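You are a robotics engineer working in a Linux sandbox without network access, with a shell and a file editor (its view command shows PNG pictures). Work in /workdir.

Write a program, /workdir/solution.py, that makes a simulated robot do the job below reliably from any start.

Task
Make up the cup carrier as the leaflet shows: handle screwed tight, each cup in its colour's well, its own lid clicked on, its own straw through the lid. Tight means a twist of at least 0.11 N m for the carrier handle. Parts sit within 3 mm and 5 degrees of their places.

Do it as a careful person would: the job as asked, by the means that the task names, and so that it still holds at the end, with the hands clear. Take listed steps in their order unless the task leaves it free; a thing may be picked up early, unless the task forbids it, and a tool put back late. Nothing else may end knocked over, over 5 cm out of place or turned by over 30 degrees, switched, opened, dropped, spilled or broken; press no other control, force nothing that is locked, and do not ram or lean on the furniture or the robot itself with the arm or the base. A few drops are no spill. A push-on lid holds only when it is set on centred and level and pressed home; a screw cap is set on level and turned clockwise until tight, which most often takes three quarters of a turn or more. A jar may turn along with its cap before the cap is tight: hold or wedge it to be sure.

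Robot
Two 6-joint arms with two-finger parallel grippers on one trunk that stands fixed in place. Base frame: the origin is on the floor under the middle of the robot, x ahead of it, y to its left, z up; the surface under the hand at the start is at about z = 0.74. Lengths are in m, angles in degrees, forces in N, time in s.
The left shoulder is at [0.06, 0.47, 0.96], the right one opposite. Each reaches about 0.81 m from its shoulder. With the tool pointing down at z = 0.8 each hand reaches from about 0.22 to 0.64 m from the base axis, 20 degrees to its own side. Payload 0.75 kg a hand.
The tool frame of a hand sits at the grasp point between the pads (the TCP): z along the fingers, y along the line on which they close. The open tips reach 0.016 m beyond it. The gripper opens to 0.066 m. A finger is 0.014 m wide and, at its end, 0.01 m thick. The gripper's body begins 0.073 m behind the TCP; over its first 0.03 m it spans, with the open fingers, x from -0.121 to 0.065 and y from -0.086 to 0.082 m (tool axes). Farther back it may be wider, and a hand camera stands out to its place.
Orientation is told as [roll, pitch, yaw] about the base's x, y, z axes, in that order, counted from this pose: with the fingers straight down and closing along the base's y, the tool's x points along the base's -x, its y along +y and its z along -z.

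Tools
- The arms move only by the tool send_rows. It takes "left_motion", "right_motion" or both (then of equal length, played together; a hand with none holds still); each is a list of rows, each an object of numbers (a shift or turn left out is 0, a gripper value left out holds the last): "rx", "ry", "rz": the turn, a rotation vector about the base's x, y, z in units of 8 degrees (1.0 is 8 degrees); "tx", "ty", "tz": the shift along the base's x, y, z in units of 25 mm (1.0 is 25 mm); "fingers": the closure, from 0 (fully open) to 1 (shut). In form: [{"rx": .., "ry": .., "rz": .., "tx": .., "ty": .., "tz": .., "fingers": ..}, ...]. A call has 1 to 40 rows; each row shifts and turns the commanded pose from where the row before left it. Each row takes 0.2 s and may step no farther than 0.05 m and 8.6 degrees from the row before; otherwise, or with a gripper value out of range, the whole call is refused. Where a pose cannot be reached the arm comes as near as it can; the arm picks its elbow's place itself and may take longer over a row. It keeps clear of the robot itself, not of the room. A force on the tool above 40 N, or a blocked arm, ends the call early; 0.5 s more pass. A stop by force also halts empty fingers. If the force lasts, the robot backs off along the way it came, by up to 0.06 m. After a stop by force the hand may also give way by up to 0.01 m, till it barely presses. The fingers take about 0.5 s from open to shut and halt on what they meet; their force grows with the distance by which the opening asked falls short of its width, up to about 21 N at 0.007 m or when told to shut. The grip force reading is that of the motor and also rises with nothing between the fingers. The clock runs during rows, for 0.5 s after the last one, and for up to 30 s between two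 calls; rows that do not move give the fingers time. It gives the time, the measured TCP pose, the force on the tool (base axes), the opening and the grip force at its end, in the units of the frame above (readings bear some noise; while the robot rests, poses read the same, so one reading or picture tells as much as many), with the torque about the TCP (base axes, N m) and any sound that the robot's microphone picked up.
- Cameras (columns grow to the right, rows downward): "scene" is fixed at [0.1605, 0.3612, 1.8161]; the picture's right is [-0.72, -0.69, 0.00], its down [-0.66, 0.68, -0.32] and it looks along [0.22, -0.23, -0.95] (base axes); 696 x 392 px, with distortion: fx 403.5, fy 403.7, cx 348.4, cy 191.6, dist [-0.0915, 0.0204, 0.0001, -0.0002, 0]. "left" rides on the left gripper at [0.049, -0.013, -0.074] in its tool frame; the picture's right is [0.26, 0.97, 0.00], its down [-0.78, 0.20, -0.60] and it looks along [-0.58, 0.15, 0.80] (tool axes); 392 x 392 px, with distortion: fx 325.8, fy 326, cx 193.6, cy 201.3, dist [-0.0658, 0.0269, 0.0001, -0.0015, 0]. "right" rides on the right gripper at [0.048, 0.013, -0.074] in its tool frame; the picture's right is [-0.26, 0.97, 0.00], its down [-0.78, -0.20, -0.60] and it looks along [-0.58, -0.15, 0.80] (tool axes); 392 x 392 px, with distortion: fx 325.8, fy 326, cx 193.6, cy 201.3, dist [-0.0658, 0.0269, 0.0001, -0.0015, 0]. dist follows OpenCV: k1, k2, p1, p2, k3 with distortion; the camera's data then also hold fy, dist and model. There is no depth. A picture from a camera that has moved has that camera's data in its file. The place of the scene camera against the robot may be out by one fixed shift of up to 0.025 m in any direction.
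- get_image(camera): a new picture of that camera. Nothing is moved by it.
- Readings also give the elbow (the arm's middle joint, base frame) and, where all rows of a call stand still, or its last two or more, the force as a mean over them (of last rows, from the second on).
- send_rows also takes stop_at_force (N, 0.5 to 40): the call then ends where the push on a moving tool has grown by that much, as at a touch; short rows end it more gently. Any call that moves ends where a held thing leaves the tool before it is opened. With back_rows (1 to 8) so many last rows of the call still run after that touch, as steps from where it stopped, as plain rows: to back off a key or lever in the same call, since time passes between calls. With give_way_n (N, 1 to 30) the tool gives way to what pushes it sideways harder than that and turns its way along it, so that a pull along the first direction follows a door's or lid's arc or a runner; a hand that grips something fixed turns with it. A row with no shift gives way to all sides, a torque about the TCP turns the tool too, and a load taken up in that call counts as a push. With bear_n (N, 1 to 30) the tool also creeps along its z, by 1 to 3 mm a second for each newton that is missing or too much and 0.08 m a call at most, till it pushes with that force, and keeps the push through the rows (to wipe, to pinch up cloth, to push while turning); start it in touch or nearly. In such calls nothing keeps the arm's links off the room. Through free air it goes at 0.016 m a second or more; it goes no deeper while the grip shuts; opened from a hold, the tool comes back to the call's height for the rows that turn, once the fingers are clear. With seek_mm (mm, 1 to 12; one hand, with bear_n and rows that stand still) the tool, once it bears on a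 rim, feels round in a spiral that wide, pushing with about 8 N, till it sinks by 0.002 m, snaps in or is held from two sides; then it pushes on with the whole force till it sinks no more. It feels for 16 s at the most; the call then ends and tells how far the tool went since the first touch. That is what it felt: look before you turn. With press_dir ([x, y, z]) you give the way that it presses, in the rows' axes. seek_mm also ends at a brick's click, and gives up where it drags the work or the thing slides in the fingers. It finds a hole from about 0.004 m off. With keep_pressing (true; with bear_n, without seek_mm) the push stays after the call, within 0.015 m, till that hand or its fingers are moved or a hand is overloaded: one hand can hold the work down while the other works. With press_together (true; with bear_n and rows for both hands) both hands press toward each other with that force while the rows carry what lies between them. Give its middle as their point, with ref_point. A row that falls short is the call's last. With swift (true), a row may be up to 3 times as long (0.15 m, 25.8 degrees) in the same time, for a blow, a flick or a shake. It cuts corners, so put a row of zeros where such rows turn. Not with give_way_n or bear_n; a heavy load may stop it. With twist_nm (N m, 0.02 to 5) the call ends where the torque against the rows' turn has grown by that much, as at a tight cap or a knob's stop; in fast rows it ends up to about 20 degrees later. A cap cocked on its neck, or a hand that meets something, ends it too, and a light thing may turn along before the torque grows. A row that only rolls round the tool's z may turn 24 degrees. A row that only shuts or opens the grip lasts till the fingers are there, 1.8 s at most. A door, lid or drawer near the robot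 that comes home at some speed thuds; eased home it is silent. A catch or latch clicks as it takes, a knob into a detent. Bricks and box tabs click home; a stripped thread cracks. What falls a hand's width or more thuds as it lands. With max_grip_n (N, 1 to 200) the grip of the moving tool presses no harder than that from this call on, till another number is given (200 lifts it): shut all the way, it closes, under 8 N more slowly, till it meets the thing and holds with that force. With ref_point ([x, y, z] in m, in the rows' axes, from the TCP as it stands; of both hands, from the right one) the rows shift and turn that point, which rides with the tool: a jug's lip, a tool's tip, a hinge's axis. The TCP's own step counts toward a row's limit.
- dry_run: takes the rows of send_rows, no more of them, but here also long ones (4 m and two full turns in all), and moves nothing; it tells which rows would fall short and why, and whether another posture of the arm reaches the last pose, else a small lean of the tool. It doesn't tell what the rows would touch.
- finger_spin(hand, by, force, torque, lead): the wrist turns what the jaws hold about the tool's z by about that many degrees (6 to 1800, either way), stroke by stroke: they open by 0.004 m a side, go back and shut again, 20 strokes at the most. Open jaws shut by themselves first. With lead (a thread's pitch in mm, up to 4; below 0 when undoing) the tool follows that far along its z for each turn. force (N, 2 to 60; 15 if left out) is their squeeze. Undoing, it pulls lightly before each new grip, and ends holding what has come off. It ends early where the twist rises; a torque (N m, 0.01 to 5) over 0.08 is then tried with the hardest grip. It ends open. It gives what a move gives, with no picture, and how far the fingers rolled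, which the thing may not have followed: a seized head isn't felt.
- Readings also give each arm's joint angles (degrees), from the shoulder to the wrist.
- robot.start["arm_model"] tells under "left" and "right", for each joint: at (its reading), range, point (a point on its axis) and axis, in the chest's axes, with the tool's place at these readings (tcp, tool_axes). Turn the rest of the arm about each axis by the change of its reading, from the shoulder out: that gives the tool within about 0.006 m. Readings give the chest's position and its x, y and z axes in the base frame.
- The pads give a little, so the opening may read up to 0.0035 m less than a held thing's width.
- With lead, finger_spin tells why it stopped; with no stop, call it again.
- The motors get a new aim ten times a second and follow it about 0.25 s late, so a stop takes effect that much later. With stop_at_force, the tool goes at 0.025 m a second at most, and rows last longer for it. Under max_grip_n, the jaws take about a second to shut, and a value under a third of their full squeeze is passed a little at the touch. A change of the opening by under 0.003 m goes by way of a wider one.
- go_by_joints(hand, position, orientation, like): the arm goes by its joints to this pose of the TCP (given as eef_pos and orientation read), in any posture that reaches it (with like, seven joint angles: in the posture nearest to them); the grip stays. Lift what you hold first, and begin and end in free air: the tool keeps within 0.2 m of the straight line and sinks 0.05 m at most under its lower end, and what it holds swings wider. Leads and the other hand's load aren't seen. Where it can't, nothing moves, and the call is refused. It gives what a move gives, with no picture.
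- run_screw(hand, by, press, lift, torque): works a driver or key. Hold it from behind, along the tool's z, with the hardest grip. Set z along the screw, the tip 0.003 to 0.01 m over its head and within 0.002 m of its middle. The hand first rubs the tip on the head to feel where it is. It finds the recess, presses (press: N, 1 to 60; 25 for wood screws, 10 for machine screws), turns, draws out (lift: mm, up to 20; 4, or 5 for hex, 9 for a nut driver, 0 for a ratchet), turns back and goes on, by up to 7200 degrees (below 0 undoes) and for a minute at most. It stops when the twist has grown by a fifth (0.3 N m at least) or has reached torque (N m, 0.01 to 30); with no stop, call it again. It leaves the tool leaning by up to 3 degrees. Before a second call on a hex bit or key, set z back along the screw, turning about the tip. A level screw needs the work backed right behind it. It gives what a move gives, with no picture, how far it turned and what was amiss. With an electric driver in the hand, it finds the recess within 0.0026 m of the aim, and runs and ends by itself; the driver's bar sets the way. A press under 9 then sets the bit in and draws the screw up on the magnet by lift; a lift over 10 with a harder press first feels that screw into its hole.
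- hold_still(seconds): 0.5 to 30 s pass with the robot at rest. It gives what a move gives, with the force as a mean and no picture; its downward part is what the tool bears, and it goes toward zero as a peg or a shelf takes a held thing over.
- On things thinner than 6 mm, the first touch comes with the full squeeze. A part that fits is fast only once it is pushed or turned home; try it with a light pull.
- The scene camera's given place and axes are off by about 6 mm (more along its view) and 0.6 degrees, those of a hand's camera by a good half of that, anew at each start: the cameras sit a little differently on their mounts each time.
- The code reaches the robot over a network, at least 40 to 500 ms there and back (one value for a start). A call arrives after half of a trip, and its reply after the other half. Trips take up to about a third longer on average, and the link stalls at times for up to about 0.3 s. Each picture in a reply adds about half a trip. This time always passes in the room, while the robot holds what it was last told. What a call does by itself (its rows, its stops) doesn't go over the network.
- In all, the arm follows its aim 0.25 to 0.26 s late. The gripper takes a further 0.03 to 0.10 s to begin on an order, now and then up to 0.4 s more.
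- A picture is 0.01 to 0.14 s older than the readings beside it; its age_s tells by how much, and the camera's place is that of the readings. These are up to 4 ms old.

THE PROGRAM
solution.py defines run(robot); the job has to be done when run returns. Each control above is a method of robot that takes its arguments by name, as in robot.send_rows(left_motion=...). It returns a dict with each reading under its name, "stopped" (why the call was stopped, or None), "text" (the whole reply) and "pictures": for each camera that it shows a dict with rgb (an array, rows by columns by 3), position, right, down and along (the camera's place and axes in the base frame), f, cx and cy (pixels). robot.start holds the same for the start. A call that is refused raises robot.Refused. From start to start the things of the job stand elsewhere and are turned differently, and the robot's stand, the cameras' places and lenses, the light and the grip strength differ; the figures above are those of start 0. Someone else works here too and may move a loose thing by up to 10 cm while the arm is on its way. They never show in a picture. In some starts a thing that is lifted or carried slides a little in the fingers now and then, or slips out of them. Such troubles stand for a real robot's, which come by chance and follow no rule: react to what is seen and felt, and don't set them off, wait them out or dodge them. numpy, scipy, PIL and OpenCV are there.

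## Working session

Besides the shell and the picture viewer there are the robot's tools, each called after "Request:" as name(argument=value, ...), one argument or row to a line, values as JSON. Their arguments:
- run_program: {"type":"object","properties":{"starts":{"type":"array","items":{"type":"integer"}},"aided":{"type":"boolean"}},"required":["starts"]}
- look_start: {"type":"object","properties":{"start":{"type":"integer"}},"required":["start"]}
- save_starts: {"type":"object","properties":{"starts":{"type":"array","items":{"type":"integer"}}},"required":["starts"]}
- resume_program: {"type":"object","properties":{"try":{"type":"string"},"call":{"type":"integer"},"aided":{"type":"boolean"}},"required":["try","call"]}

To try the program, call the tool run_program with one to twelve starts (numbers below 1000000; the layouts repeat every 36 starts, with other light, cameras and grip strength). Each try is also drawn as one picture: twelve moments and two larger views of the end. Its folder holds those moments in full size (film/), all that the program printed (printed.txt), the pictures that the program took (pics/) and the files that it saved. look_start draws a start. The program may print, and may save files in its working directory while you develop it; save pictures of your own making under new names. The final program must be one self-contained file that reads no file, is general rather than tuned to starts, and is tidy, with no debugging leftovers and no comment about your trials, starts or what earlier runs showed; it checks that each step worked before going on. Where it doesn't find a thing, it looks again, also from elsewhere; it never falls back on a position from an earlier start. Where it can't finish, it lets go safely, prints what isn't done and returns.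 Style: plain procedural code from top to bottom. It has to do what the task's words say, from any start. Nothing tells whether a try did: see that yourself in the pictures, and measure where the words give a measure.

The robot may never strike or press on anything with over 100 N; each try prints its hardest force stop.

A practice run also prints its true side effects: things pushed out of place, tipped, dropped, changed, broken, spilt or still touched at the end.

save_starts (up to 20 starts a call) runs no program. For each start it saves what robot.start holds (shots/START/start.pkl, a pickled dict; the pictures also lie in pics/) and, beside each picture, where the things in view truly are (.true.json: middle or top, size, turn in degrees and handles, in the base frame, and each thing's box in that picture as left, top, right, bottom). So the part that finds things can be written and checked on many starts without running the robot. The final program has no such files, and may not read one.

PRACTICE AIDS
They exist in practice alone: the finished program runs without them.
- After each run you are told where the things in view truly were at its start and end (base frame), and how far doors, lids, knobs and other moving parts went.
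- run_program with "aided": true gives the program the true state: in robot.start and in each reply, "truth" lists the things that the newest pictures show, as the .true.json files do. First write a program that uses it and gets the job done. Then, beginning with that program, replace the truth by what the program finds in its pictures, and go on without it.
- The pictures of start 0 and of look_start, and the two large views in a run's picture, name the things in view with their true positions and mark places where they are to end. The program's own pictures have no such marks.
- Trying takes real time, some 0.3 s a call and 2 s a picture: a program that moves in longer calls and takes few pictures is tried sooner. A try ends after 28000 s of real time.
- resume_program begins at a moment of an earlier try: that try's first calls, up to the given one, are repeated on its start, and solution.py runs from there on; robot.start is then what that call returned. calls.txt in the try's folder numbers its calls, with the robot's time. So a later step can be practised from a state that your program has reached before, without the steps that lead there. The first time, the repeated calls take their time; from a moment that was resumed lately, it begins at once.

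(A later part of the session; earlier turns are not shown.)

```bash
cd /workdir; cat src/d_survey.py src/e_grasp.py
```

```text
# ---------------------------------------------------------------- getting to know the table

STEPS = [["handle"]] + [[f"{colour} {part}" for colour in COLOURS] for part in ("cup", "lid", "straw")]
PARTS = sum(STEPS, [])
# How far out the arms, the hand cameras and the scene camera may be.
PRIOR = np.r_[np.tile(np.r_[OFFSET, SAG, SLACK], 2), np.repeat([0.0035, 0.4 * DEG, 0.0035, 0.4 * DEG, 0.02, 0.7 * DEG], 3)]


def begin(robot):
    """Sets up the arms, the cameras and the filter from the readings at the start."""
    for table in (state, arms, things, fixtures, keep_out):
        table.clear()
    state.update({"robot": robot, "x": np.zeros(STATES), "P": np.zeros((STATES, STATES)), "lenses": {}, "casts": {},
                  "front edge": 0, "clicked": False, "screwed": 0, "tight": False, "tries": 0, "done": set()})
    for hand in HANDS:
        arms[hand] = {"lag": LAG.copy(), "lag doubt": LAG_DOUBT[:, :, None] ** 2 * np.eye(4), "in_step": False, "plans": []}
    note(robot.start)
    for camera, parent in zip(CAMERAS, HANDS + (None,)):
        shot = robot.start["pictures"][camera.split()[0]]
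        axes = Rotation.from_matrix(np.array([shot["right"], shot["down"], shot["along"]]).T).as_matrix()
        attach(camera, parent, frame(axes, shot["position"]), 0)
        state["lenses"][camera] = dict(focal=np.array([shot["f"], shot["fy"]]), middle=np.array([shot["cx"], shot["cy"]]),
                                       shape=shot["rgb"].shape[:2])
        state["casts"][camera] = [colour_cast(shot["rgb"])]
    state["P"][:len(PRIOR), :len(PRIOR)] = np.diag(PRIOR ** 2)
    for hand in HANDS:
        arms[hand]["command"] = command_for(hand, arms[hand]["reading"], 0)
    fixtures["trunk"] = block((-0.375, 0.175), (-0.6, 0.6), 0.86)
    keep_out.update({"camera pole": block((-0.24, -0.14), (-0.05, 0.05), 2),
                     "side wall": block((-1, 2), (-2, -0.6), 2), "back wall": block((0.75, 2), (-2, 2), 2)})


def upright(name, z):
    """The pose that a thing would have if it stood straight with its foot at the height z."""
    pose = where(name)
    return shift(*pose[:2, 3], z) @ inverse(pointing(pose[:3, 2], np.zeros(3))) @ frame(pose[:3, :3], np.zeros(3))


def level_carrier():
    align("carrier", upright("carrier", TABLE), [1, 1, 0.0003], [0.1, 0.1, 1000])


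def sight_carrier(picture):
    """Finds the carrier in one picture of a camera that may still be far out, and feeds the filter."""
    if "carrier" in things and observe("carrier", picture):
        return True
    picture["pose"] = locate(picture["camera"], picture["at"])[0]
    for guess in candidates("carrier", [picture]):
        result = fit("carrier", guess, spread(0.03, 6), [picture], 12)
        if result["share"] > 0.6 and result["seen"] > 50:
            if "carrier" not in things:
                attach("carrier", None, guess, spread([0.03, 0.03, 0.0003], [0.1, 0.1, 10]))
            return bool(observe("carrier", picture, result["pose"]))
    return False


def sight_fingers(hand, pictures):
    """Learns how a camera sits on its hand from the open fingers, which stay put in all its pictures."""
    rgb = np.max([picture["rgb"] for picture in pictures if picture["camera"] == hand + " camera"], 0)
    grey = rgb.mean(2).clip(0, 255).astype(np.uint8)
    dark = grey < cv2.threshold(grey, 0, 1, cv2.THRESH_OTSU)[0]
    picture = bare_picture(hand + " camera", readings())
    picture.update(rgb=rgb, labels=np.where(dark, RUBBER, PLAIN).astype(np.uint8), robot=np.full(grey.shape, np.inf))
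    attach("open fingers", hand, where(hand), spread(0.0003, 0.2))
    result = fit("open fingers", where(hand), spread(0.004, 0.5), [picture], 32)
    observe("open fingers", picture, result["pose"])
    del things["open fingers"]


def reweigh(pictures):
    """Weighs all pictures afresh, as the first ones were weighed round a poor estimate."""
    fixed = np.r_[0:12, 18:30, 36:len(PRIOR)]
    doubts = PRIOR.copy()
    doubts[fixed] *= 2
    state["P"] = np.diag(np.r_[doubts, np.tile(np.repeat([0.01, 5 * DEG], 3), len(SHAPES))] ** 2)
    for hand in HANDS:
        sight_fingers(hand, pictures)
    for before, picture in zip(pictures[:1] + pictures, pictures):
        for hand in HANDS:
            fade_slack(hand, norm(picture["at"][hand] - before["at"][hand]))
        for name in present():
            observe(name, picture, where(name))
    feed(np.eye(STATES)[fixed], -state["x"][fixed], np.diag(PRIOR[fixed] ** 2))
    level_carrier()


def calibrate():
    """Learns the errors of arms and cameras from views of the carrier, high above everything. Gives the pictures."""
    keep_out.update(front=block((0.2, 2), (-2, 2), TABLE + 0.23), back=block((0.65, 2), (-2, 2), TABLE + 0.29))
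    for hand in HANDS:
        lifted = where(hand)
        lifted[2, 3] = max(lifted[2, 3], 1.04)
        if not np.isnan(joints_for(hand, lifted, 1)).any():
            glide(hand, lifted, 0.03, free=False)
    for hand in sorted(HANDS, key=lambda hand: -abs(where(hand)[1, 3])):
        park(hand)
    pictures = [shoot("scene camera")]
    sight_carrier(pictures[0])
    for hand in HANDS:
        working = viewpoints(hand, np.array([0.45, SHOULDER[hand][1] / 3, 0.8]), 0.3, 0.4)[::8]
        seen = 0
        for _ in range(12):
            if "carrier" in things:
                derivative = np.vstack([offset_derivative(hand, "carrier", tool(hand, q) @ shift(z=0.1), {hand: q}) for q in working])
                go_to_view(hand, where("carrier")[:3, 3], ["carrier"], derivative, 0.3, 0.5)
            else:
                travel(hand, viewpoints(hand, chance.normal([0.45, 0.1, TABLE], [0.05, 0.08, 0]), 0.4, 0.5)[0])
            pictures.append(shoot(hand + " camera"))
            seen += sight_carrier(pictures[-1])
            if seen == 6:
                break
        if seen < 4:
            raise Setback(f"the {hand} camera does not find the carrier")
        park(hand)
    reweigh(pictures)
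    return pictures


def insight(picture, spots):
    """For each spot, how well a picture fixes its place: the inverse of a covariance."""
    rays = spots - picture["pose"][:3, 3]
    across = np.eye(3) - unit(rays)[:, :, None] * unit(rays)[:, None]
    return across * (shows(picture, spots) / norm(rays).clip(0.3) ** 2)[:, None, None]


def look_around(hand, spots, pictures, count):
    """Adds pictures from where the hand's camera tells most about the spots that is not yet known."""
    camera = hand + " camera"
    known = 2 * np.eye(3) + sum(insight(picture, spots) for picture in pictures)
    views = np.vstack([chance.permutation(viewpoints(hand, spot, 0.3, 0.55, 400))[:10] for spot in chance.choice(spots, 12)])
    insights = np.array([insight(bare_picture(camera, readings() | {hand: q - joint_error(hand, q)}), spots) for q in views])
    for _ in range(min(count, len(views))):
        doubts = np.trace(inverse(known + insights), axis1=2, axis2=3).mean(1)
        best = (doubts * (1 + 0.15 * norm((views - joints(hand)) * LEVERS))).argmin()
        known, insights[best] = known + insights[best], 0
        try:
            travel(hand, views[best])
        except Setback:
            continue
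        pictures.append(shoot(camera))


def take_stock(names, pictures):
    """Searches the pictures for those of these things that are not known, and notes the ones found."""
    for name in names:
        pose = None if name in things else search(name, pictures)
        if pose is not None:
            attach(name, None, pose, wobble(name, 0.002, 2))


def note_leaflet(pictures):
    """Finds the leaflet behind the carrier, as the leaning plane on which the pictures' patterns agree."""
    x, y = where("carrier")[:2, 3]
    lean, cell, feet, agreement = 32 * DEG, 0.004, np.arange(x + 0.05, x + 0.45, 0.004), []
    greys = [np.where(picture["robot"] < np.inf, np.nan, cv2.GaussianBlur(picture["rgb"].mean(2), (0, 0), 1)) for picture in pictures]
    for foot in feet:
        plane = np.array([[0, cell * np.sin(lean), foot], [cell, 0, y - 0.5], [0, cell * np.cos(lean), TABLE + 0.01], [0, 0, 1]])
        patterns = []
        for picture, grey in zip(pictures, greys):
            lens = np.c_[np.diag(np.r_[picture["focal"], 1])[:, :2], np.r_[picture["middle"], 1]]
            flat = cv2.warpPerspective(grey, lens @ (inverse(picture["pose"]) @ plane)[:3], (250, 72),
                                       flags=cv2.WARP_INVERSE_MAP | cv2.INTER_LINEAR, borderValue=np.nan)
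            patterns.append(np.nan_to_num(cv2.Laplacian(flat, -1, ksize=5) / 300).clip(-1, 1))
        products = (np.sum(patterns, 0) ** 2 - np.sum(np.square(patterns), 0)) / (np.count_nonzero(patterns, 0) ** 2 + 5)
        agreement.append(np.convolve(products.sum(0), np.ones(round(0.42 / cell)), "same"))
    best = np.max(agreement, 1).argmax()
    middle = np.flatnonzero(agreement[best] > 0.98 * agreement[best].max()).mean()
    foot = shift(feet[best], y - 0.5 + middle * cell, TABLE)
    fixtures["leaflet"] = (foot @ turn(1, lean), [box_part(PLAIN, 0.012, 0.43, 0.315)])
    fixtures["leaflet's stand"] = (foot @ shift(x=0.145), [box_part(PLAIN, 0.1, 0.43, 0.15)])
    x, y = foot[:2, 3]
    keep_out.update({"back wall": block((x + 0.2, 2), (-2, 2), 2), "next leaflet": block((x - 0.03, 2), (y + 0.55, 2), TABLE + 0.29),
                     "next workplace": block((0.2, 2), (y + 0.7, 2), TABLE + 0.29)})


def note_rack():
    """Places the board with the sockets by the straws that still stand in it."""
    places = [where(f"{colour} straw")[:2, 3] - SOCKETS[colour] for colour in COLOURS if f"{colour} straw" in things
              and things[f"{colour} straw"]["parent"] is None and where(f"{colour} straw")[2, 2] > 0.98]
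    if places:
        fixtures["rack"] = (shift(*np.median(places, 0), TABLE), RACK)


def survey(pictures):
    """Finds all parts, and what else stands among them."""
    ahead, middle = where("carrier")[:2, 3]
    keep_out["back wall"] = block((max(ahead + 0.3, 0.75), 2), (-2, 2), 2)
    for count in (5, 3, 3):
        for hand, side in zip(HANDS, (1, -1)):
            spots = chance.uniform((0.28, 0.08, TABLE), (0.8, 0.55, TABLE + 0.18), (150, 3)) * [1, side, 1] + [0, middle, 0]
            look_around(hand, spots, pictures, count)
            park(hand)
        pictures.append(shoot("scene camera"))
        take_stock(["tray"] + PARTS, pictures)
        if all(name in things for name in PARTS):
            break
    reweigh(pictures)
    note_leaflet(pictures)
    note_rack()
    del keep_out["front"], keep_out["back"]
    state["home"] = where("carrier")[:2, 3]
    state["places"] = np.array([where(name)[:2, 3] for name in present() if name != "tray"])
    state["front edge"] = state["places"][:, 0].min() - 0.07


# ---------------------------------------------------------------- choosing grips

# The ways to hold each kind of thing: height on its axis, depth between the fingers, width there,
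# handicap, and the tool's tilts from the axis (above 0 with the hand's camera underneath).
HOLDS = {
    "handle": [(0.182, 0.004, 0.03, 0, range(-90, 91, 15)), (0.11, 0.009, 0.01, 1, (-120, -90, -60, 60, 90, 120))],
    "cup": [(0.1155, 0, 0.052, 0, range(-45, 46, 15)), (0.088, 0.004, 0.048, 0.1, (-90, -75, -60, 60, 75, 90)),
            (0.025, 0.004, 0.043, 1, (-120, -90, 90, 120)), (0.012, 0.008, 0.042, 1, (-155, -140, 140, 155))],
    "lid": [(0.0175, 0.011, 0.022, 0, (-10, 0, 10)), (0.0195, 0.011, 0.022, 0.1, (-30, -20, 20, 30)),
            (0.0205, 0.011, 0.022, 0.3, (-40, 40, 50)), (0.0055, 0.009, 0.059, 1, (-120, -90, -60, 60, 90, 120, 180))],
    "straw": [(0.16, 0.006, 0.008, 0, range(-90, 91, 15)), (0.16, 0.013, 0.008, 0.6, (-90, 90)),
              (0.09, 0.008, 0.008, 1, (-120, -90, -60, 60, 90, 120)), (0.125, 0.013, 0.008, 1.2, (-110, -90, -70, 70, 90, 110))],
}
GRIPS = {sort: [dict(tool=shift(z=height) @ turn(1, np.pi - tilt * DEG) @ shift(-0.003, 0, -depth), width=width,
                     opening=min(OPEN, width + 0.026), handicap=handicap + abs(tilt + 15) / 150)
                for height, depth, width, handicap, tilts in holds for tilt in tilts] for sort, holds in HOLDS.items()}
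AZIMUTHS = turn(2, np.arange(24) * 15 * DEG)
BACK = 0.07    # how far the open hand stands off before and after a grip
LIFT = {"handle": 0.03, "cup": 0.03, "lid": 0.03, "straw": 0.055}       # to get a thing clear of its place
DROP = {"handle": 0.03, "cup": 0.048, "lid": 0.025, "straw": 0.15}      # the way down into its seat


def seat(name):
    """What a part is mounted on, and its pose on that."""
    colour = name.split()[0]
    if name == "handle":
        return "carrier", shift(z=PLATE)
    if kind(name) == "cup":
        return "carrier", shift(*WELLS[colour], PLATE)
    if kind(name) == "lid":
        return colour + " cup", shift(z=CUP - 0.0063)
    return colour + " lid", shift(z=0.01 - CUP)


def seat_pose(name):
    base, pose = seat(name)
    return where(base) @ pose


def lift_for(name):
    """How far a part has to rise to come clear of where it is."""
    return (DROP if norm((where(name) - seat_pose(name))[:2, 3]) < 0.03 else LIFT)[kind(name)]


def margin(hand, q):
    """How far the joints are from their limits, and the wrist from being straight."""
    reading = q - state["x"][SLOTS[hand]][:6]
    return np.minimum(np.minimum(reading - LOWEST, HIGHEST - reading).min(-1), np.abs(q[..., 4]) - 8 * DEG)


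def postures(hand, tools, opening, rise, scene):
    """Rates working at each of these tool poses, with the wrist bent either way.

    Gives the merits, and the joint angles there, half and fully raised, and half and fully backed off.
    """
    stages = np.stack([tools, shift(z=rise / 2) @ tools, shift(z=rise) @ tools, tools @ shift(z=-BACK / 2), tools @ shift(z=-BACK)], 1)
    q = np.concatenate([joints_for(hand, stages, bend) for bend in (1, -1)])
    margins = np.nan_to_num(margin(hand, q).min(1), nan=-1)
    able = np.flatnonzero((margins > 3 * DEG) & (np.ptp(np.nan_to_num(q), axis=1).max(1) < 70 * DEG))
    rooms = np.zeros(len(q))
    for stage in range(5):
        if len(able):
            found = room(hand, q[able, stage], scene, opening)
            rooms[able] = np.minimum(rooms[able], found) if stage else found
            able = able[found > 0.003]
    roomy = rooms.clip(0, 0.03) / 0.03 - 3 * (1 - rooms / CLOSE).clip(0)
    awkward = 1.4 * (70 * DEG - q[:, 0, 2]).clip(0) + 0.3 * (q[:, 0, 4] < 0) + 0.1 * np.abs(q[:, 0, 3])    # a straight elbow is unsteady
    return np.where(rooms > 0.003, roomy + margins.clip(0, 25 * DEG) / (25 * DEG) - awkward, -np.inf), q


def scene_with(name, pose, arm=None):
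    """The obstacles to an empty hand if a part were at pose; arm holds the other arm's balls, if it is in the way."""
    return dict(solids=surroundings([name], keep_out | {"part": (pose, SHAPES[name])}), load=np.zeros((0, 4)), arm=arm)


def compatible(sort):
    """For each two grips, whether two hands can have them at once."""
    balls = [hand_balls("left", grip["tool"], grip["opening"]) for grip in GRIPS[sort]]
    return np.array([[(ball_gaps(put(AZIMUTHS[::2], first[0]), first[1], *second) > 0.018).sum() > 1 for second in balls] for first in balls])


def grip_values(name):
    """For each hand and grip, how well the part gets from there to its seat, with the other hand's help if need be."""
    sort, values = kind(name), {}
    scene = scene_with(name, seat_pose(name))
    handicaps = np.array([grip["handicap"] for grip in GRIPS[sort]])
    for hand in HANDS:
        values[hand] = np.array([postures(hand, seat_pose(name) @ AZIMUTHS @ grip["tool"], grip["opening"], DROP[sort], scene)[0].max()
                                 for grip in GRIPS[sort]]) - handicaps
    stands = np.array([sort != "straw" and grip["tool"][2, 2] < -0.6 for grip in GRIPS[sort]])
    by_table = np.where(stands, max(values[hand][stands].max(initial=-np.inf) for hand in HANDS) - 2.5 - handicaps, -np.inf)
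    values, both = {hand: np.maximum(values[hand], by_table) for hand in HANDS}, compatible(sort)
    for _ in range(2):
        values = {hand: np.maximum(values[hand], np.where(both, values[OTHER[hand]], -np.inf).max(1) - 4 - handicaps) for hand in HANDS}
    return values


def best_grip(hand, name, pose, values, rise, scene):
    """The best way to take a part at pose: its merit, the hand, the grip and the joint angles."""
    best = (-np.inf, hand, None, None)
    for index in np.argsort(-values):
        grip = GRIPS[kind(name)][index]
        if values[index] + 2 > best[0]:
            merits, q = postures(hand, pose @ AZIMUTHS @ grip["tool"], grip["opening"], rise, scene)
            merits += values[index] + chance.normal(0, 0.15 * state["tries"], len(merits))
            if merits.max() > best[0]:
                best = (merits.max(), hand, grip, q[merits.argmax()])
    return best


def plan_pick(name):
    """The best way to pick a part up, as best_grip gives it."""
    values, scene = grip_values(name), scene_with(name, where(name))
    return max((best_grip(hand, name, where(name), values[hand], lift_for(name), scene) for hand in HANDS), key=lambda way: way[0])


def plan_step(names):
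    """How far to turn the carrier clockwise so that a seat comes handy, and which of these parts to fetch then."""
    base, wishes = things["carrier"]["base"], []
    for merit, name in sorted(((plan_pick(name)[0], name) for name in names), reverse=True):
        wish = 0
        for angle in np.arange(40, 360, 40) * DEG:
            cost = 0.6 + 0.15 * angle
            if state["tight"] and merit + cost < 3:
                things["carrier"]["base"] = base @ turn(2, -angle)
                merit, wish = max((merit, wish), (plan_pick(name)[0] - cost, angle))
        things["carrier"]["base"] = base
        if merit > -np.inf and wish == 0:
            return 0, name
        if merit > -np.inf:
            wishes.append((wish, name))
    if not wishes:
        raise Setback(f"no hand can take the {names[0]} to its place")
    return min(wishes)


def plan_placing(hand, name, pose, rise):
    """The merit and the joint angles with which a hand puts what it holds at pose."""
    tools = pose @ AZIMUTHS @ inverse(where(name)) @ where(hand)
    merits, q = postures(hand, tools, arms[hand]["grip"]["opening"], rise, scene_with(name, pose))
    merits += chance.normal(0, 0.15 * state["tries"], len(merits)) - 0.1 * np.nan_to_num(norm((q[:, 2] - joints(hand)) * LEVERS))
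    return merits.max(), q[merits.argmax()]


def plan_put_down(hand, name, values, tilt):
    """Where the hand can put its part down at this tilt, for the other hand to take: the merit and the joint angles."""
    points = np.vstack([part["points"] for part in SHAPES[name]])
    length = points[:, 2].max()
    lying = turn(1, tilt) @ shift(z=-length / 2)
    places = chance.dirichlet(np.full(len(state["places"]), 0.2), 400) @ state["places"]
    poses = shift(*places.T, TABLE + BOARD - put(lying, points)[:, 2].min()) @ turn(2, chance.uniform(0, 2 * np.pi, len(places))) @ lying
    axes = put(poses, np.outer(np.linspace(0, length, 4), UP))
    free = distances(surroundings([name]), axes.reshape(-1, 3)).min(0).reshape(-1, 4).min(1) > (0.03 if kind(name) == "straw" else 0.065)
    poses = poses[free & (axes[..., 0].min(1) > state["front edge"] + 0.07)]
    poses = poses[np.argsort(np.max([norm(poses[:, :3, 3] - SHOULDER[each]) for each in HANDS], 0))]
    options = [(-np.inf, None)]
    for pose in poses[(np.linspace(0, 0.9, 18) ** 2 * len(poses)).astype(int)] if len(poses) else []:
        merit, stages = plan_placing(hand, name, pose, LIFT[kind(name)])
        if merit > -np.inf:
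            taken = best_grip(OTHER[hand], name, pose, values, LIFT[kind(name)], scene_with(name, pose))[0]
            options.append((merit + max(taken, -10), stages))
    return max(options, key=lambda option: option[0])


def plan_handover(giver, name, values):
    """How to pass a part on in the air: the merit, the giver's joint angles, and the taker's grip and joint angles."""
    middles = chance.normal([np.mean(state["places"][:, 0]), 0.0, 1.06], [0.02, 0.08, 0.04], (600, 3))
    poses = frame(Rotation.random(len(middles), random_state=chance).as_matrix(), middles) @ inverse(SHAPES[name][0]["centre"])
    opening, best = arms[giver]["grip"]["opening"], (-np.inf, None, None, None)
    merits, q = postures(giver, poses @ inverse(where(name)) @ where(giver), opening, 0, obstacles(giver, other_arm=False))
    for index in np.argsort(-merits)[:30]:
        if merits[index] > -np.inf:
            pose = poses[index % len(poses)]
            centres, radii = arm_balls(giver, q[index, [0, 4]], opening)
            merit, _, *plan = best_grip(OTHER[giver], name, pose, values, 0, scene_with(name, pose, (centres.reshape(-1, 3), np.tile(radii, 2))))
            if merit + merits[index] > best[0]:
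                best = (merit + merits[index], q[index], *plan)
    return best


def plan_stroke(most):
    """The hand and grip for a long clockwise turn of the handle, the joint angles to begin with, and the turn."""
    count, options = len(AZIMUTHS), []
    scene = scene_with("handle", where("handle"))
    riders = [name for name in state["done"] if name != "handle"]    # these turn along with the hand
    sweep = scene | dict(solids=surroundings(riders, keep_out))
    following = np.roll(np.arange(2 * count).reshape(2, count), 1, axis=1).ravel()
    for hand in HANDS:
        for grip in (grip for grip in GRIPS["handle"] if grip["width"] > 0.02):
            tools = where("handle") @ AZIMUTHS @ grip["tool"]
            merits, q = postures(hand, tools, grip["opening"], 0, sweep)
            starts = postures(hand, tools, grip["opening"], 0, scene)[0] if riders else merits
            linked = (merits > -np.inf) & (merits[following] > -np.inf) & (np.abs(q[following, 0] - q[:, 0]).max(1) < 40 * DEG)
            for first in np.flatnonzero(linked & (starts > -np.inf)):
                chain, angle = [first], 0
                while linked[chain[-1]] and angle < most:
                    chain.append(following[chain[-1]])
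                    angle = min(angle + 2 * np.pi / count, most)
                    on_facets = first % 3 == 0
                    worth = np.log(angle) + 0.25 * min(merits[chain].min(), starts[first]) - 0.3 * grip["handicap"] + 0.15 * on_facets
                    options.append((worth + chance.normal(0, 0.04 * state["tries"]), hand, grip, q[first], angle))
    if not options:
        raise Setback("no hand can turn the handle")
    return max(options, key=lambda option: option[0])[1:]
```

```bash
cd /workdir; cat src/f_skills.py
```

```text
# ---------------------------------------------------------------- fine moves

def onto(name, target):
    """The pose of a thing brought onto the foot and axis of target, turned no more than needed."""
    relative = inverse(target) @ where(name)
    return target @ inverse(pointing(relative[:3, 2], np.zeros(3))) @ frame(relative[:3, :3], np.zeros(3))


def tool_for(name, pose):
    """The tool pose that takes a held thing to pose."""
    return pose @ inverse(where(name)) @ where(things[name]["parent"])


def settle(hand, goal, key):
    """Glides to goal, and corrects until a point that rides with the tool, now at key, is about there."""
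    key = inverse(where(hand)) @ key[:, 3]
    for _ in range(4):
        glide(hand, goal)
        if norm((where(hand) - goal) @ key * [1, 1, 0.5, 0]) < 0.0014:
            return


def leaning(hand, q, force, point):
    """The joint angles to aim for, so that an arm that is held at q presses down with force at point."""
    return q - force * np.r_[UP, np.cross(point, UP)] @ screws(links(hand, q)) / STIFFNESS


def press(hand, name, force):
    """Presses a held part down on what it stands on, and eases off again."""
    start = joints(hand)
    follow(hand, start + eased(4)[:, None] * (leaning(hand, start, force, where(name)[:3, 3]) - start), free=False)
    ease_off(hand)


def ease_off(hand):
    send(hand, [command_for(hand, arms[hand]["reading"], 0)])


def grip_doubt(name, scale):
    """The covariance of a held thing that may have slid and swivelled between the pads."""
    pads = inverse(where(name)) @ where(things[name]["parent"]) @ shift(0.003, 0, 0.006)
    return spread(np.array([0.0015, 0.0004, 0.0015]) * scale, np.array([0.7, 2, 0.7]) * scale, pads) + wobble(name, 0, 0)


def inspect(hand, doubts, name, base, tolerance, sightings=1):
    """Looks from both hands, and moves the other one round until it is known within tolerance how name stands against base.

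    doubts holds the things to look for, with how far each may have moved. A hand sees too little of what it holds itself.
    """
    seen, derivative = dict.fromkeys(doubts, 0), offset_derivative(name, base, where(name))
    target = where(name)[:3, 3] + UP * (STRAW - 0.03 if kind(name) == "straw" and name in state["done"] else 0)
    for look in range(7):
        viewer = OTHER[hand] if look else hand
        if look > 1 and not go_to_view(viewer, target, list(doubts), derivative):
            break
        picture = shoot(viewer + " camera")
        retrace_carrier([picture], wobble("carrier", 0.03, 20))
        if "carrier" not in doubts:
            observe("carrier", picture)
        for each in doubts:
            verdict = None if each == load(viewer) else retrace(each, picture, doubts[each])
            seen[each] = max(seen[each] + VOTES[verdict], 0)
        if all(seen.values()) and seen[name] >= sightings and (doubt_of(derivative, state["P"]) < tolerance or look >= 4):
            return
    if not all(seen.values()):
        raise Setback(f"the {min(seen, key=seen.get)} is not where it should be")


# ---------------------------------------------------------------- taking, passing on and putting down

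def holds(hand):
    return abs(arms[hand]["gap"] - arms[hand]["grip"]["width"] + 0.002) < 0.0055


def close_on(hand, name, grip, stages):
    """Goes to stand off a thing, steers in by sight, and closes the fingers on it."""
    planned, goal = where(name), tool(hand, stages[0])
    arms[hand]["grip"] = grip
    set_fingers(hand, grip["opening"])
    travel(hand, stages[4])
    spot = np.r_[0, 0, (inverse(planned) @ goal)[2, 3], 1]
    moving = "carrier" if things[name]["parent"] == "carrier" else name
    loosen(moving, wobble(moving, 0.003, 1.5))
    for back in (0.03, 0):
        picture = shoot(hand + " camera")
        seen = {each: observe(each, picture) for each in present() if each != name}
        seen[name] = retrace(name, picture, wobble(name, 0.01, 8))
        if seen[name] is False or back and not (seen[name] or seen[moving]) or norm((where(name) - planned) @ spot) > 0.015:
            raise Setback(f"the {name} is not where it was")
        tilt = pointing(inverse(planned)[:3, :3] @ where(name)[:3, 2], np.zeros(3))
        aim = frame(planned[:3, :3], (where(name) @ spot)[:3]) @ tilt @ shift(z=-spot[2]) @ inverse(planned) @ goal
        settle(hand, aim @ shift(z=-back), where(hand))
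    set_fingers(hand, 0)
    if not holds(hand):
        raise Setback(f"the {hand} hand did not get hold of the {name}")


def take_up(hand, name):
    """Notes that a thing rides in the hand; the fingers centre it and turn its axis square to their closing line."""
    pose = inverse(where(hand)) @ where(name)
    axis = pose[:3, 2] * [1, 0, 1]
    pose = frame(pose[:3, :3], pose[:3, 3] * [1, 0, 1]) @ pointing(axis @ pose[:3, :3], np.zeros(3))
    attach(name, hand, where(hand) @ pose, 0)
    loosen(name, grip_doubt(name, 1))


def release(hand):
    """Opens the fingers and backs the hand off."""
    set_fingers(hand, arms[hand]["grip"]["opening"])
    glide(hand, where(hand) @ shift(z=-BACK), free=False)
    arms[hand]["plans"] = []


def pick(name):
    merit, hand, grip, stages = plan_pick(name)
    if merit == -np.inf:
        raise Setback(f"no hand can take the {name} to its place")
    rise = lift_for(name)
    park(OTHER[hand])
    close_on(hand, name, grip, stages)
    take_up(hand, name)
    glide(hand, shift(z=rise) @ where(hand), free=False)


def hand_over(giver, name, presenting, grip, stages):
    taker = OTHER[giver]
    park(taker)
    travel(giver, presenting[0])
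    loosen(name, grip_doubt(name, 1))
    close_on(taker, name, grip, stages)
    take_up(taker, name)
    release(giver)
    park(giver)


def put_down(hand, name, stages):
    """Sets a held part on the table, or on a board if there is one."""
    park(OTHER[hand])
    travel(hand, stages[2])
    for depth in (0, BOARD):
        goal = shift(z=-depth) @ tool(hand, stages[0])
        glide(hand, goal, 0.006, free=False)
    ease_off(hand)
    attach(name, None, where(name), wobble(name, 0.003, 3))
    release(hand)
    glance(hand)


# ---------------------------------------------------------------- seating

RIM = {"handle": STUD_TOP - PLATE, "cup": WELL_TOP - PLATE, "lid": 0.0063, "straw": CUP + LID - 0.01}    # heights over the seat
HOVER = 0.01    # over that rim, while lining up
PLAY = {"handle": ([0.0005, 0.0005, 0.002], 0.5), "cup": ([0.001, 0.001, 0.0007], 0.4),
        "lid": ([0.0003, 0.0003, 0.0007], 0.3), "straw": ([0.0005, 0.0005, 0.001], 1.5)}    # in the seat: m and degrees


def height(name):
    return (inverse(seat_pose(name)) @ where(name))[2, 3]


def over_seat(name, above):
    """The tool pose that holds a part on its seat's axis, this far above the seat."""
    return tool_for(name, onto(name, seat_pose(name) @ shift(z=above)))


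def take_aim(hand, name):
    """Finds out how a held part stands to its seat."""
    base = seat(name)[0]
    loosen(name, grip_doubt(name, 1.5))
    loosen("carrier", wobble("carrier", 0.002, 1))
    planned = seat_pose(name)
    inspect(hand, {base: wobble(base, 0.003, 2), name: grip_doubt(name, 8)}, name, base, 0.001, sightings=2)
    if norm((seat_pose(name) - planned)[:3, 3]) > 0.012:
        raise Setback("the carrier has moved")


def hover(hand, name):
    """Brings a held part right over its seat."""
    for _ in range(2):
        settle(hand, over_seat(name, RIM[kind(name)] + HOVER), where(name))
        glance(OTHER[hand])
        if norm((inverse(seat_pose(name)) @ where(name))[:2, 3]) < 0.0016:
            return


def lower(hand, name, above):
    """Leads a held part down its seat's axis; gives the height at which it ends."""
    glide(hand, over_seat(name, above), 0.006, free=False)
    return height(name)


def enters(hand, name):
    """Whether the other hand's camera agrees that a held part has passed the rim of its seat."""
    loosen(name, grip_doubt(name, 1))
    if retrace(name, shoot(OTHER[hand] + " camera"), grip_doubt(name, 8)) is False:
        return False
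    at_rim = inverse(seat_pose(name)) @ where(name) @ shift(z=RIM[kind(name)] - height(name))
    return height(name) < RIM[kind(name)] - 0.004 and norm(at_rim[:2, 3]) < 0.005


def insert(hand, name):
    """Lowers a part that is lined up into its seat. False if it does not get there."""
    sort = kind(name)
    if sort == "lid":
        state["clicked"] = False
        if any(lower(hand, name, above) < 0.0045 for above in (0.001, -0.001)):
            press(hand, name, 18)
        return state["clicked"]
    if not any(lower(hand, name, RIM[sort] - depth) < RIM[sort] - 0.0045 for depth in (0.009, 0.012)) or not enters(hand, name):
        return False
    if sort == "handle":
        press(hand, name, 6)
    elif sort == "cup":
        lower(hand, name, 0)
        ease_off(hand)
    else:
        settle(hand, over_seat(name, 0.002), where(name))    # a straw stays as slanted as it is let go
    return enters(hand, name)


def seated(name):
    """Whether a part is in its seat. The handle may still ride high on its thread; a lid must have clicked."""
    if name not in things or seat(name)[0] not in things or things[name]["parent"] in HANDS:
        return False
    if kind(name) == "lid" and name not in state["done"]:
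        return False
    if name == "handle" and state["screwed"] > np.pi:
        return True
    middle = shift(z=0.01) if name == "handle" else SHAPES[name][0]["centre"]
    offset = inverse(seat_pose(name) @ middle) @ where(name) @ middle
    aside, degrees = (0.004, 4) if kind(name) == "straw" else (0.007, 8)    # only a straw has room to stand a little wrong
    return norm(offset[:2, 3]) < aside and abs(offset[2, 3]) < 0.011 and offset[2, 2] > np.cos(degrees * DEG)


def fasten(name):
    """Notes that a part sits in its seat, within the play that it has there."""
    metres, degrees = PLAY[kind(name)]
    doubt = spread(np.array(metres), np.array([degrees, degrees, 15 * (name == "handle")]), shift(z=RIM[kind(name)]))
    proud = max(THREAD - state["screwed"], 0) * PITCH / (2 * np.pi) if name == "handle" else 0
    attach(name, seat(name)[0], onto(name, seat_pose(name) @ shift(z=proud)), doubt)


def install(hand, name, stages):
    """Puts a held part in its seat, lets go and checks how it sits."""
    base = seat(name)[0]
    park(OTHER[hand])
    arms[hand]["plans"] = list(stages)
    travel(hand, stages[2])
    for _ in range(6):
        take_aim(hand, name)
        hover(hand, name)
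        if insert(hand, name):
            break
        lower(hand, name, RIM[kind(name)] + HOVER)
    else:
        raise Setback(f"the {name} does not go into its place")
    fasten(name)
    state["done"].add(name)
    release(hand)
    loosen("carrier", wobble("carrier", 0.002, 1))
    inspect(hand, {name: wobble(name, 0.006, 4)}, name, base, 0.0015 if kind(name) == "straw" else 0.003)
    if not seated(name):
        raise Setback(f"the {name} does not sit right")
    glance(OTHER[hand])


# ---------------------------------------------------------------- screwing

PITCH = 0.0013
THREAD = 1080 * DEG
BEARING = 5    # N on the handle, so that the table holds the carrier with well over the twist that is asked for
RELIEF = 4     # N of the carrier's weight that the hand takes in order to turn it


def twirl(hand, angle, force, aside=(0, 0), twist_nm=2):
    """Turns the knob clockwise, bearing down on it with force; gives the reason if that was stopped."""
    knob = where(hand) @ (inverse(where(hand)) @ where("handle") @ [0, 0, KNOB, 1] * [1, 0, 1, 1])
    shares = eased(int(angle / (5 * DEG)) + 2)
    way = np.r_[aside, 0 if state["tight"] else -angle * PITCH / (2 * np.pi)]
    path = trace(hand, shift(*(knob[:3] + np.outer(shares, way)).T) @ turn(2, -angle * shares) @ shift(*-knob[:3]) @ where(hand))
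    return follow(hand, [leaning(hand, q, force, knob[:3]) for q in path], free=False, twist_nm=twist_nm)


def clockwise(before, after, about):
    """The clockwise turn from one pose to another that lies nearest to about."""
    turned = -untwist(after @ inverse(before))[5]
    return (turned - about + np.pi) % (2 * np.pi) + about - np.pi


def read_carrier(hand):
    """Looks until it is known how the carrier is turned."""
    balance = 0
    for look in range(6):
        turning = locate("carrier")[1][5:]
        if look > 1:
            go_to_view(hand, where("carrier")[:3, 3] + 0.05 * UP, ["carrier"], turning, 0.25, 0.45)
        picture = shoot("scene camera" if look == 1 else hand + " camera")
        retrace_carrier([picture], wobble("carrier", 0.015, 30 + 8 * look))
        balance = max(balance, 0) + sum(VOTES[observe(name, picture)] for name in assembly())
        if look and balance > 0 and doubt_of(turning, state["P"]) < DEG:
            return
    raise Setback("the carrier is not where it should be")


def stroke(most):
    """Turns the handle clockwise once; gives how far the carrier turned along, and whether the knob pried the fingers apart."""
    hand, grip, stages, angle = plan_stroke(most)
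    park(OTHER[hand])
    close_on(hand, "handle", grip, stages)
    start, before, gap = where(hand), where("carrier"), arms[hand]["gap"]
    if state["tight"]:
        twirl(hand, angle, -RELIEF, aside=(state["home"] - before[:2, 3]).clip(-0.01, 0.01))
    elif state["screwed"] + angle < THREAD - 30 * DEG:
        twirl(hand, angle, BEARING)
    elif twirl(hand, angle, BEARING, twist_nm=0.2) and holds(hand):
        twirl(hand, 13 * DEG, BEARING)    # a stop pulls the hand back, so a plain turn comes last
    angle, pried = clockwise(start, where(hand), angle / 2), arms[hand]["gap"] > gap + 0.0008 or not holds(hand)
    state["screwed"] += angle
    handle = inverse(before) @ where("handle") @ turn(2, -angle)
    attach("carrier", None, before @ turn(2, -angle * state["tight"]), wobble("carrier", 0.005, 4))
    ease_off(hand)
    release(hand)
    read_carrier(hand)
    along = clockwise(before, where("carrier"), angle / 2)
    state["screwed"] -= along
    attach("handle", "carrier", where("carrier") @ turn(2, along) @ handle, 0)
    fasten("handle")
    return along, pried


def screw_tight():
    """Turns the handle until it takes the carrier along or twists in the fingers; again and again if that comes early."""
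    resisted = 0
    for _ in range(25):
        run_in = THREAD - 60 * DEG - state["screwed"]
        along, pried = stroke(min(run_in, 300 * DEG) if run_in > 45 * DEG else 135 * DEG)
        resisted = resisted + 1 if along > 8 * DEG or pried else 0
        if resisted >= (1 if state["screwed"] > THREAD - 20 * DEG else 3):
            state["tight"] = True
            return
    raise Setback("the handle does not come tight")


def turn_carrier(angle):
    for _ in range(8):
        if angle > 20 * DEG:
            angle -= stroke(angle)[0]
```

```bash
cd /workdir; cat src/g_job.py; cat dev/wrap.py exp/x8.py; cat dev/sum.sh
```

```text
# ---------------------------------------------------------------- taking stock again

def free_hand(hand):
    """After a setback, lifts what the hand still holds, or else opens it and backs it off."""
    if load(hand) and not holds(hand):
        del things[load(hand)]
        state["spot"] = where(hand)[:3, 3]
    if load(hand) and arms[hand]["plans"]:
        glide(hand, shift(z=max(DROP[kind(load(hand))] - height(load(hand)), 0)) @ where(hand), free=False)
    elif not load(hand) and "grip" in arms[hand] and arms[hand]["gap"] < arms[hand]["grip"]["opening"] - 0.004:
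        release(hand)
    arms[hand]["plans"] = []


def check_places(pictures):
    """Finds the carrier again if it has moved, and forgets the loose things that most pictures do not show where they were."""
    retrace_carrier(pictures, wobble("carrier", 0.07, 60))
    gone = []
    for name in present():
        if name in state["done"]:
            fasten(name)
        else:
            loosen(name, wobble(name, 0.002, 1))
        if sum(VOTES[observe(name, picture)] for picture in pictures) < 0 and name != "carrier" and things[name]["parent"] not in HANDS:
            gone.append(name)
    for name in reversed(gone):
        if all(things[other]["parent"] != name for other in present()) and not (name == "handle" and state["screwed"] > np.pi):
            del things[name]


def look_again(spot):
    """Looks round spot, then ever wider until all parts are found, and notes which of them are in place."""
    hands = [hand for hand in HANDS if not load(hand)]
    for hand in hands:
        park(hand)
    keep_out["unknown"] = block((0.2, 2), (-2, 2), TABLE + 0.21)
    pictures = []
    try:
        for radius, count in ((0.08, 2), (0.2, 3), (0.4, 5)):
            spots = chance.normal([*spot[:2], TABLE + 0.05], [radius / 2, radius, 0.04], (100, 3)).clip((0.25, -0.55, TABLE), (0.8, 0.8, 1))
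            for hand in hands:
                look_around(hand, spots, pictures, count)
                park(hand)
            pictures.append(shoot("scene camera"))
            check_places(pictures)
            take_stock(["tray"] + PARTS, pictures)
            if all(name in things for name in PARTS):
                break
    finally:
        del keep_out["unknown"]
    note_rack()
    state["done"] = {name for name in PARTS if seated(name)}
    for name in PARTS:
        parent = seat(name)[0] if name in state["done"] else None
        if name in things and things[name]["parent"] not in (parent, *HANDS):
            attach(name, parent, where(name), wobble(name, 0.002, 1.5))


# ---------------------------------------------------------------- the job

def due():
    """The parts that are still to be mounted in the first open step of the leaflet."""
    return next(filter(None, ([name for name in step if name not in state["done"]] for step in STEPS)), [])


def deliver(hand, name):
    """Mounts a held part; if this grip will not do, passes it to the other hand or puts it down."""
    if name in due() and state["tries"] % 3 != 2:
        merit, stages = plan_placing(hand, name, seat_pose(name), DROP[kind(name)])
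        if merit > -1.5 - state["tries"]:
            return install(hand, name, stages)
    values = grip_values(name)[OTHER[hand]]
    merit, stages = plan_put_down(hand, name, values, np.pi / 2 if kind(name) == "straw" else 0)
    if merit < -2:
        other_merit, *plan = plan_handover(hand, name, values)
        if other_merit - 2 > merit:
            return hand_over(hand, name, *plan)
    if stages is None:
        raise Setback(f"there is no room to put the {name} down")
    return put_down(hand, name, stages)


def work():
    """Takes the next step. False if none is left."""
    state["spot"] = where("carrier")[:3, 3]
    for hand in HANDS:
        if load(hand):
            deliver(hand, load(hand))
            return True
    if "handle" in state["done"] and not state["tight"]:
        screw_tight()
    elif due():
        names = [name for name in due() if name in things]
        if not names:
            raise Setback(f"the {due()[0]} is not to be seen")
        for name in names:
            if kind(name) == "straw" and where(name)[2, 2] < 0.5 and chance.random() < 0.5:    # either end will do for its top
                attach(name, None, where(name) @ shift(z=STRAW) @ turn(0, np.pi), wobble(name, 0.002, 2))
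        angle, name = plan_step(names)
        turn_carrier(angle)
        state["spot"] = where(name)[:3, 3]
        pick(name)
    else:
        look_again(state["spot"])
        return bool(due())
    return True


def leave():
    """Puts down whatever is still held, and takes both arms away."""
    for hand in HANDS:
        try:
            free_hand(hand)
            for tilt in np.array([0, 90, 45, 135, 180]) * DEG:
                if (name := load(hand)) and (kind(name) != "straw" or tilt):
                    stages = plan_put_down(hand, name, np.full(len(GRIPS[kind(name)]), -np.inf), tilt)[1]
                    if stages is not None:
                        put_down(hand, name, stages)
            park(hand)
        except Exception as setback:
            print(f"While leaving: {setback}")


def run(robot):
    begin(robot)
    upset, progress = False, 0
    for _ in range(80):
        try:
            if "places" not in state:
                survey(calibrate())
            elif upset:
                for hand in HANDS:
                    free_hand(hand)
                look_again(state["spot"])
            upset = False
            if not work():
                break
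        except Exception as setback:    # whatever went wrong, the arms must not be left at work
            print(f"Setback: {setback}")
            upset, state["tries"] = True, state["tries"] + 1
        if len(state["done"]) > progress:
            progress, state["tries"] = len(state["done"]), 0
        if state["tries"] > 7:
            break
    leave()
    undone = [name for name in PARTS if name not in state["done"] or name == "handle" and not state["tight"]]
    print("Not done: " + ", ".join(undone) if undone else "The carrier is made up.")


# ======== dev wrapper (not in the final program)
import pickle as _pk, time as _tm, builtins as _bi, traceback as _tb, copy as _cp, os as _os
np.set_printoptions(precision=2, suppress=True, linewidth=200)
_logf = None
class _Stream:
    n = 0; f = None
    def __len__(s): return s.n
    def append(s, rec):
        s.f = s.f or open('rec.stream', 'wb'); _pk.dump(rec, s.f); s.f.flush(); s.n += 1
_REC = _Stream()
_TRUTH = {}
_SEEN = {}
_T0 = _tm.time()
def L(*a):
    global _logf
    if _logf is None: _logf = open('log.txt', 'w')
    _bi.print('[%d %.0fs]' % (len(_REC), _tm.time() - _T0), *a, file=_logf, flush=True)
def snapshot():
    return _cp.deepcopy(dict(state={k: v for k, v in state.items() if k not in ('robot', 'reply')}, arms=arms, things=things, fixtures=fixtures, keep_out=keep_out))
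class _Robot:
    def __init__(s, robot): s.r = robot; s.start = robot.start; s.Refused = robot.Refused
    def __getattr__(s, name):
        def f(**k):
            r = getattr(s.r, name)(**k)
            rec = dict(name=name, k=k, r={a: b for a, b in r.items() if a != 'text'}, text=r.get('text', '')[-400:])
            if name == 'get_image': rec['snap'] = snapshot()
            _REC.append(rec)
            if name == 'get_image':
                for t in r.get('truth', []): _TRUTH.setdefault(t['name'], []).append((len(_REC), t))
            if r.get('stopped'): L('STOP', r['stopped'])
            if r.get('heard'): L('HEARD', r['heard'])
            hard = r.get('hardest press of base, trunk or arm so far')
            if hard and hard != _SEEN.get('hard'): L('ARMPRESS', hard); _SEEN['hard'] = hard
            return r
        return f
_TN = {'carrier': 'cup carrier', 'handle': 'carrier handle', 'cup': 'juice cup', 'lid': 'cup lid', 'straw': 'cup straw', 'tray': 'scrap tray'}
_HALF = {'carrier': .023, 'handle': .1, 'cup': .059, 'lid': .011, 'straw': .0875, 'tray': .015}
def truth_error(name):
    if kind(name) not in _HALF: return ''
    T = where(name); c = put(T, np.array([[0, 0, _HALF[kind(name)]]]))[0]
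    tilt = np.degrees(np.arccos(np.clip(T[2, 2], -1, 1)))
    l = _TRUTH.get(_TN[kind(name)], [])
    if not l: return '%s tilt %.1f' % (c * 1e3, tilt)
    n, t = min(l, key=lambda e: norm(np.array(e[1]['centre']) - c) + 0.0005 * min(len(_REC) - e[0], 30))
    return '%s err %s tilt %.1f/%s yaw %s age %d' % ((c * 1e3).round(1), ((c - t['centre']) * 1e3).round(1), tilt, t['tilt'], t['yaw'], len(_REC) - n)
def report():
    for name in present(): L('  ', name, things[name]['parent'], truth_error(name))
_observe = observe
def observe(name, picture, *a):
    r = _observe(name, picture, *a)
    if r is not None: L('    obs', picture['camera'][:5], name, r, '%.2f/%d' % _LASTFIT[0], truth_error(name))
    return r
_fit = fit
_LASTFIT = [(0, 0)]
def fit(*a):
    r = _fit(*a); _LASTFIT[0] = (r['share'], r['seen']); return r
_follow = follow
def follow(hand, path, free=True, **o):
    r = _follow(hand, path, free, **o)
    L('  move', hand, len(path), 'err', (where(hand) - tool(hand, path[-1]))[:3, 3] * 1e3, 'dq', (joints(hand) - path[-1]) / DEG, 'q', (joints(hand) / DEG).round(), 'F', state['reply'][hand + '_contact_force'])
    return r
def wrapped(job):
    def run(robot):
        global _T0
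        _T0 = _tm.time()
        try: job(_Robot(robot))
        except Exception:
            L(_tb.format_exc()); _bi.print(_tb.format_exc()[-600:])
        report(); checkpoint('end'); _REC.append(dict(name='end', snap=snapshot(), start=robot.start))
        import resource; L('peak MB', resource.getrusage(resource.RUSAGE_SELF).ru_maxrss // 1024, 'cpu', _tm.process_time())
    return run
def checkpoint(label):
    "save the state so that a later try can resume here"
    L('CHECKPOINT', label, 'call', _BASE[0] + len(_REC))
    _pk.dump((_BASE[0] + len(_REC), snapshot(), state['reply'], _TRUTH), open('cp_%s.pkl' % label, 'wb'))
_BASE = [0]
def resume(robot, path):
    n, snap, reply, truth = _pk.load(open(path, 'rb')); _BASE[0] = n
    for k, t in (('state', state), ('arms', arms), ('things', things), ('fixtures', fixtures), ('keep_out', keep_out)): t.clear(); t.update(snap.get(k, {}))
    state.update(robot=robot, reply=reply); note(robot.hold_still(seconds=0.5))
    _TRUTH.update({k: [(0, t) for _, t in l[-8:]] for k, l in truth.items()})
def rel(name, base):
    T = inverse(where(base)) @ where(name)
    return '%s in %s: %s tilt %.1f' % (name, base, (T[:3, 3] * 1e3).round(1), np.degrees(np.arccos(min(T[2, 2], 1))))
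def status(hand):
    r = state['reply']
    return '%s gap %.1f grip %.1f F %s T %s' % (hand, r[hand + '_finger_gap'] * 1e3, r[hand + '_grasp_force'], r[hand + '_contact_force'], r[hand + '_torque'])
_set_fingers = set_fingers
def set_fingers(hand, gap):
    _set_fingers(hand, gap); L('  fingers', gap, status(hand))
def _logged(name, after):
    f = globals()[name]
    def g(*a, **k):
        try: r = f(*a, **k)
        except Setback as e:
            if not getattr(e, 'told', 0): L('== SETBACK in', name, e); e.told = 1
            raise
        except Exception as e:
            if not getattr(e, 'told', 0): L('== Error in', name, repr(e)); L(_tb.format_exc()); e.told = 1
            raise
        s = after(r, *a)
        if s: L('==', name, s)
        return r
    globals()[name] = g
def _grip(g): return 'h%.0f t%.0f' % (1e3 * put(g['tool'], np.array([[.003, 0, .006]]))[0, 2], np.degrees(np.arctan2(g['tool'][0, 2], -g['tool'][2, 2])))
_logged('survey', lambda r, *a: (report(), checkpoint('survey')) and 'missing %s' % [n for n in PARTS if n not in things])
_logged('plan_step', lambda r, *a: '%.0f %s' % (r[0] / DEG, r[1]))
_logged('plan_stroke', lambda r, *a: '%s %s q %s %.0f' % (r[0], _grip(r[1]), (r[2][0] / DEG).round(), r[3] / DEG))
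_logged('stroke', lambda r, *a: 'along %.0f pried %d total %.0f %s | %s' % (r[0] / DEG, r[1], state['screwed'] / DEG, rel('handle', 'carrier'), truth_error('carrier')))
_logged('close_on', lambda r, h, n, g, st: '%s %s %s gap %.1f q %s' % (h, n, _grip(g), arms[h]['gap'] * 1e3, (joints(h) / DEG).round()) if things[n]['parent'] != 'carrier' else '')
_logged('hover', lambda r, h, n: '%s q %s' % (rel(n, seat(n)[0]), (joints(h) / DEG).round()))
_logged('lower', lambda r, h, n, above: '%.1f: %.1f %s' % (above * 1e3, r * 1e3, rel(n, seat(n)[0])))
_logged('press', lambda r, h, n, f: '%.1f %s' % (height(n) * 1e3, rel(n, seat(n)[0])))
_logged('install', lambda r, h, n, st: 'DONE %s | %s' % (rel(n, seat(n)[0]), truth_error(n)))
_logged('put_down', lambda r, h, n, st: truth_error(n))
_logged('hand_over', lambda r, h, n, *a: truth_error(n))
_logged('look_again', lambda r, *a: report() or 'missing %s done %d' % ([n for n in PARTS if n not in things], len(state['done'])))
for _n in ('work', 'free_hand', 'pick', 'calibrate'): _logged(_n, lambda *a: '')
_ease_off = ease_off
def ease_off(hand):
    L('=  before easing', status(hand)); _ease_off(hand)
# ---- injected troubles for start numbers 1000..1999
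_START = int(_os.getcwd().split('start')[-1]) if '_start' in _os.getcwd() else 0
_R = np.random.default_rng(_START)
_DROP = list(_R.choice(PARTS, 2, replace=False)) if 1000 <= _START < 2000 else []
_MOVE = list(_R.choice(PARTS[:7], 1)) if 1000 <= _START < 2000 else []
_SHIFT = list(_R.choice(PARTS, 1)) if 1000 <= _START < 2000 else []
_send = send
def send(hand, poses, **o):
    n = load(hand)
    if n in _DROP and len(poses) > 14:
        _DROP.remove(n); k = int(_R.integers(3, len(poses) - 4)); _send(hand, poses[:k])
        L('== INJECT drop', n, (where(n)[:3, 3] * 1e3).round())
        _set_fingers(hand, arms[hand]['gap'] + 0.02); _set_fingers(hand, 0)
        for h in HANDS: arms[h]['in_step'] = False
        return 'held thing left the tool (injected)'
    return _send(hand, poses, **o)
_pick = pick
def pick(name):
    for todo, n in ((_MOVE, name), (_SHIFT, 'carrier')):
        if name in todo:
            todo.remove(name)
            for _ in range(100):
                d = _R.normal(size=2); d *= _R.uniform(0.03, 0.1 if n != 'carrier' else 0.06) / norm(d)
                c = (where(n) @ SHAPES[n][0]['centre'])[:3, 3]
                T = shift(*(c[:2] + d)) @ turn(2, _R.uniform(-.4, .4)) @ shift(*-c[:2]) @ where(n)
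                if distances(surroundings([n, *(state['done'] if n == 'carrier' else [])]), (T @ SHAPES[n][0]['centre'])[None, :3, 3]).min() > (0.1 if n == 'carrier' else 0.06) and c[0] + d[0] > state['front edge'] + 0.08:
                    things[n]['base'] = T; L('== INJECT move', n, (d * 1e3).round()); break
    return _pick(name)
run = wrapped(run)
#!/bin/bash
# short digest of a run's log
grep "==\|HEARD\|STOP\|ARMPRESS\|Error" /workdir/runs/$1/log.txt | grep -v "plan_stroke\|plan_step 0 " | sed -e 's/ in [a-z]* *[a-z]*: / /' -e 's/== //' -e 's/; the commanded.*//' -e 's/  */ /g' -e 's/ yaw.*//' | cut -c1-${2:-110}
```

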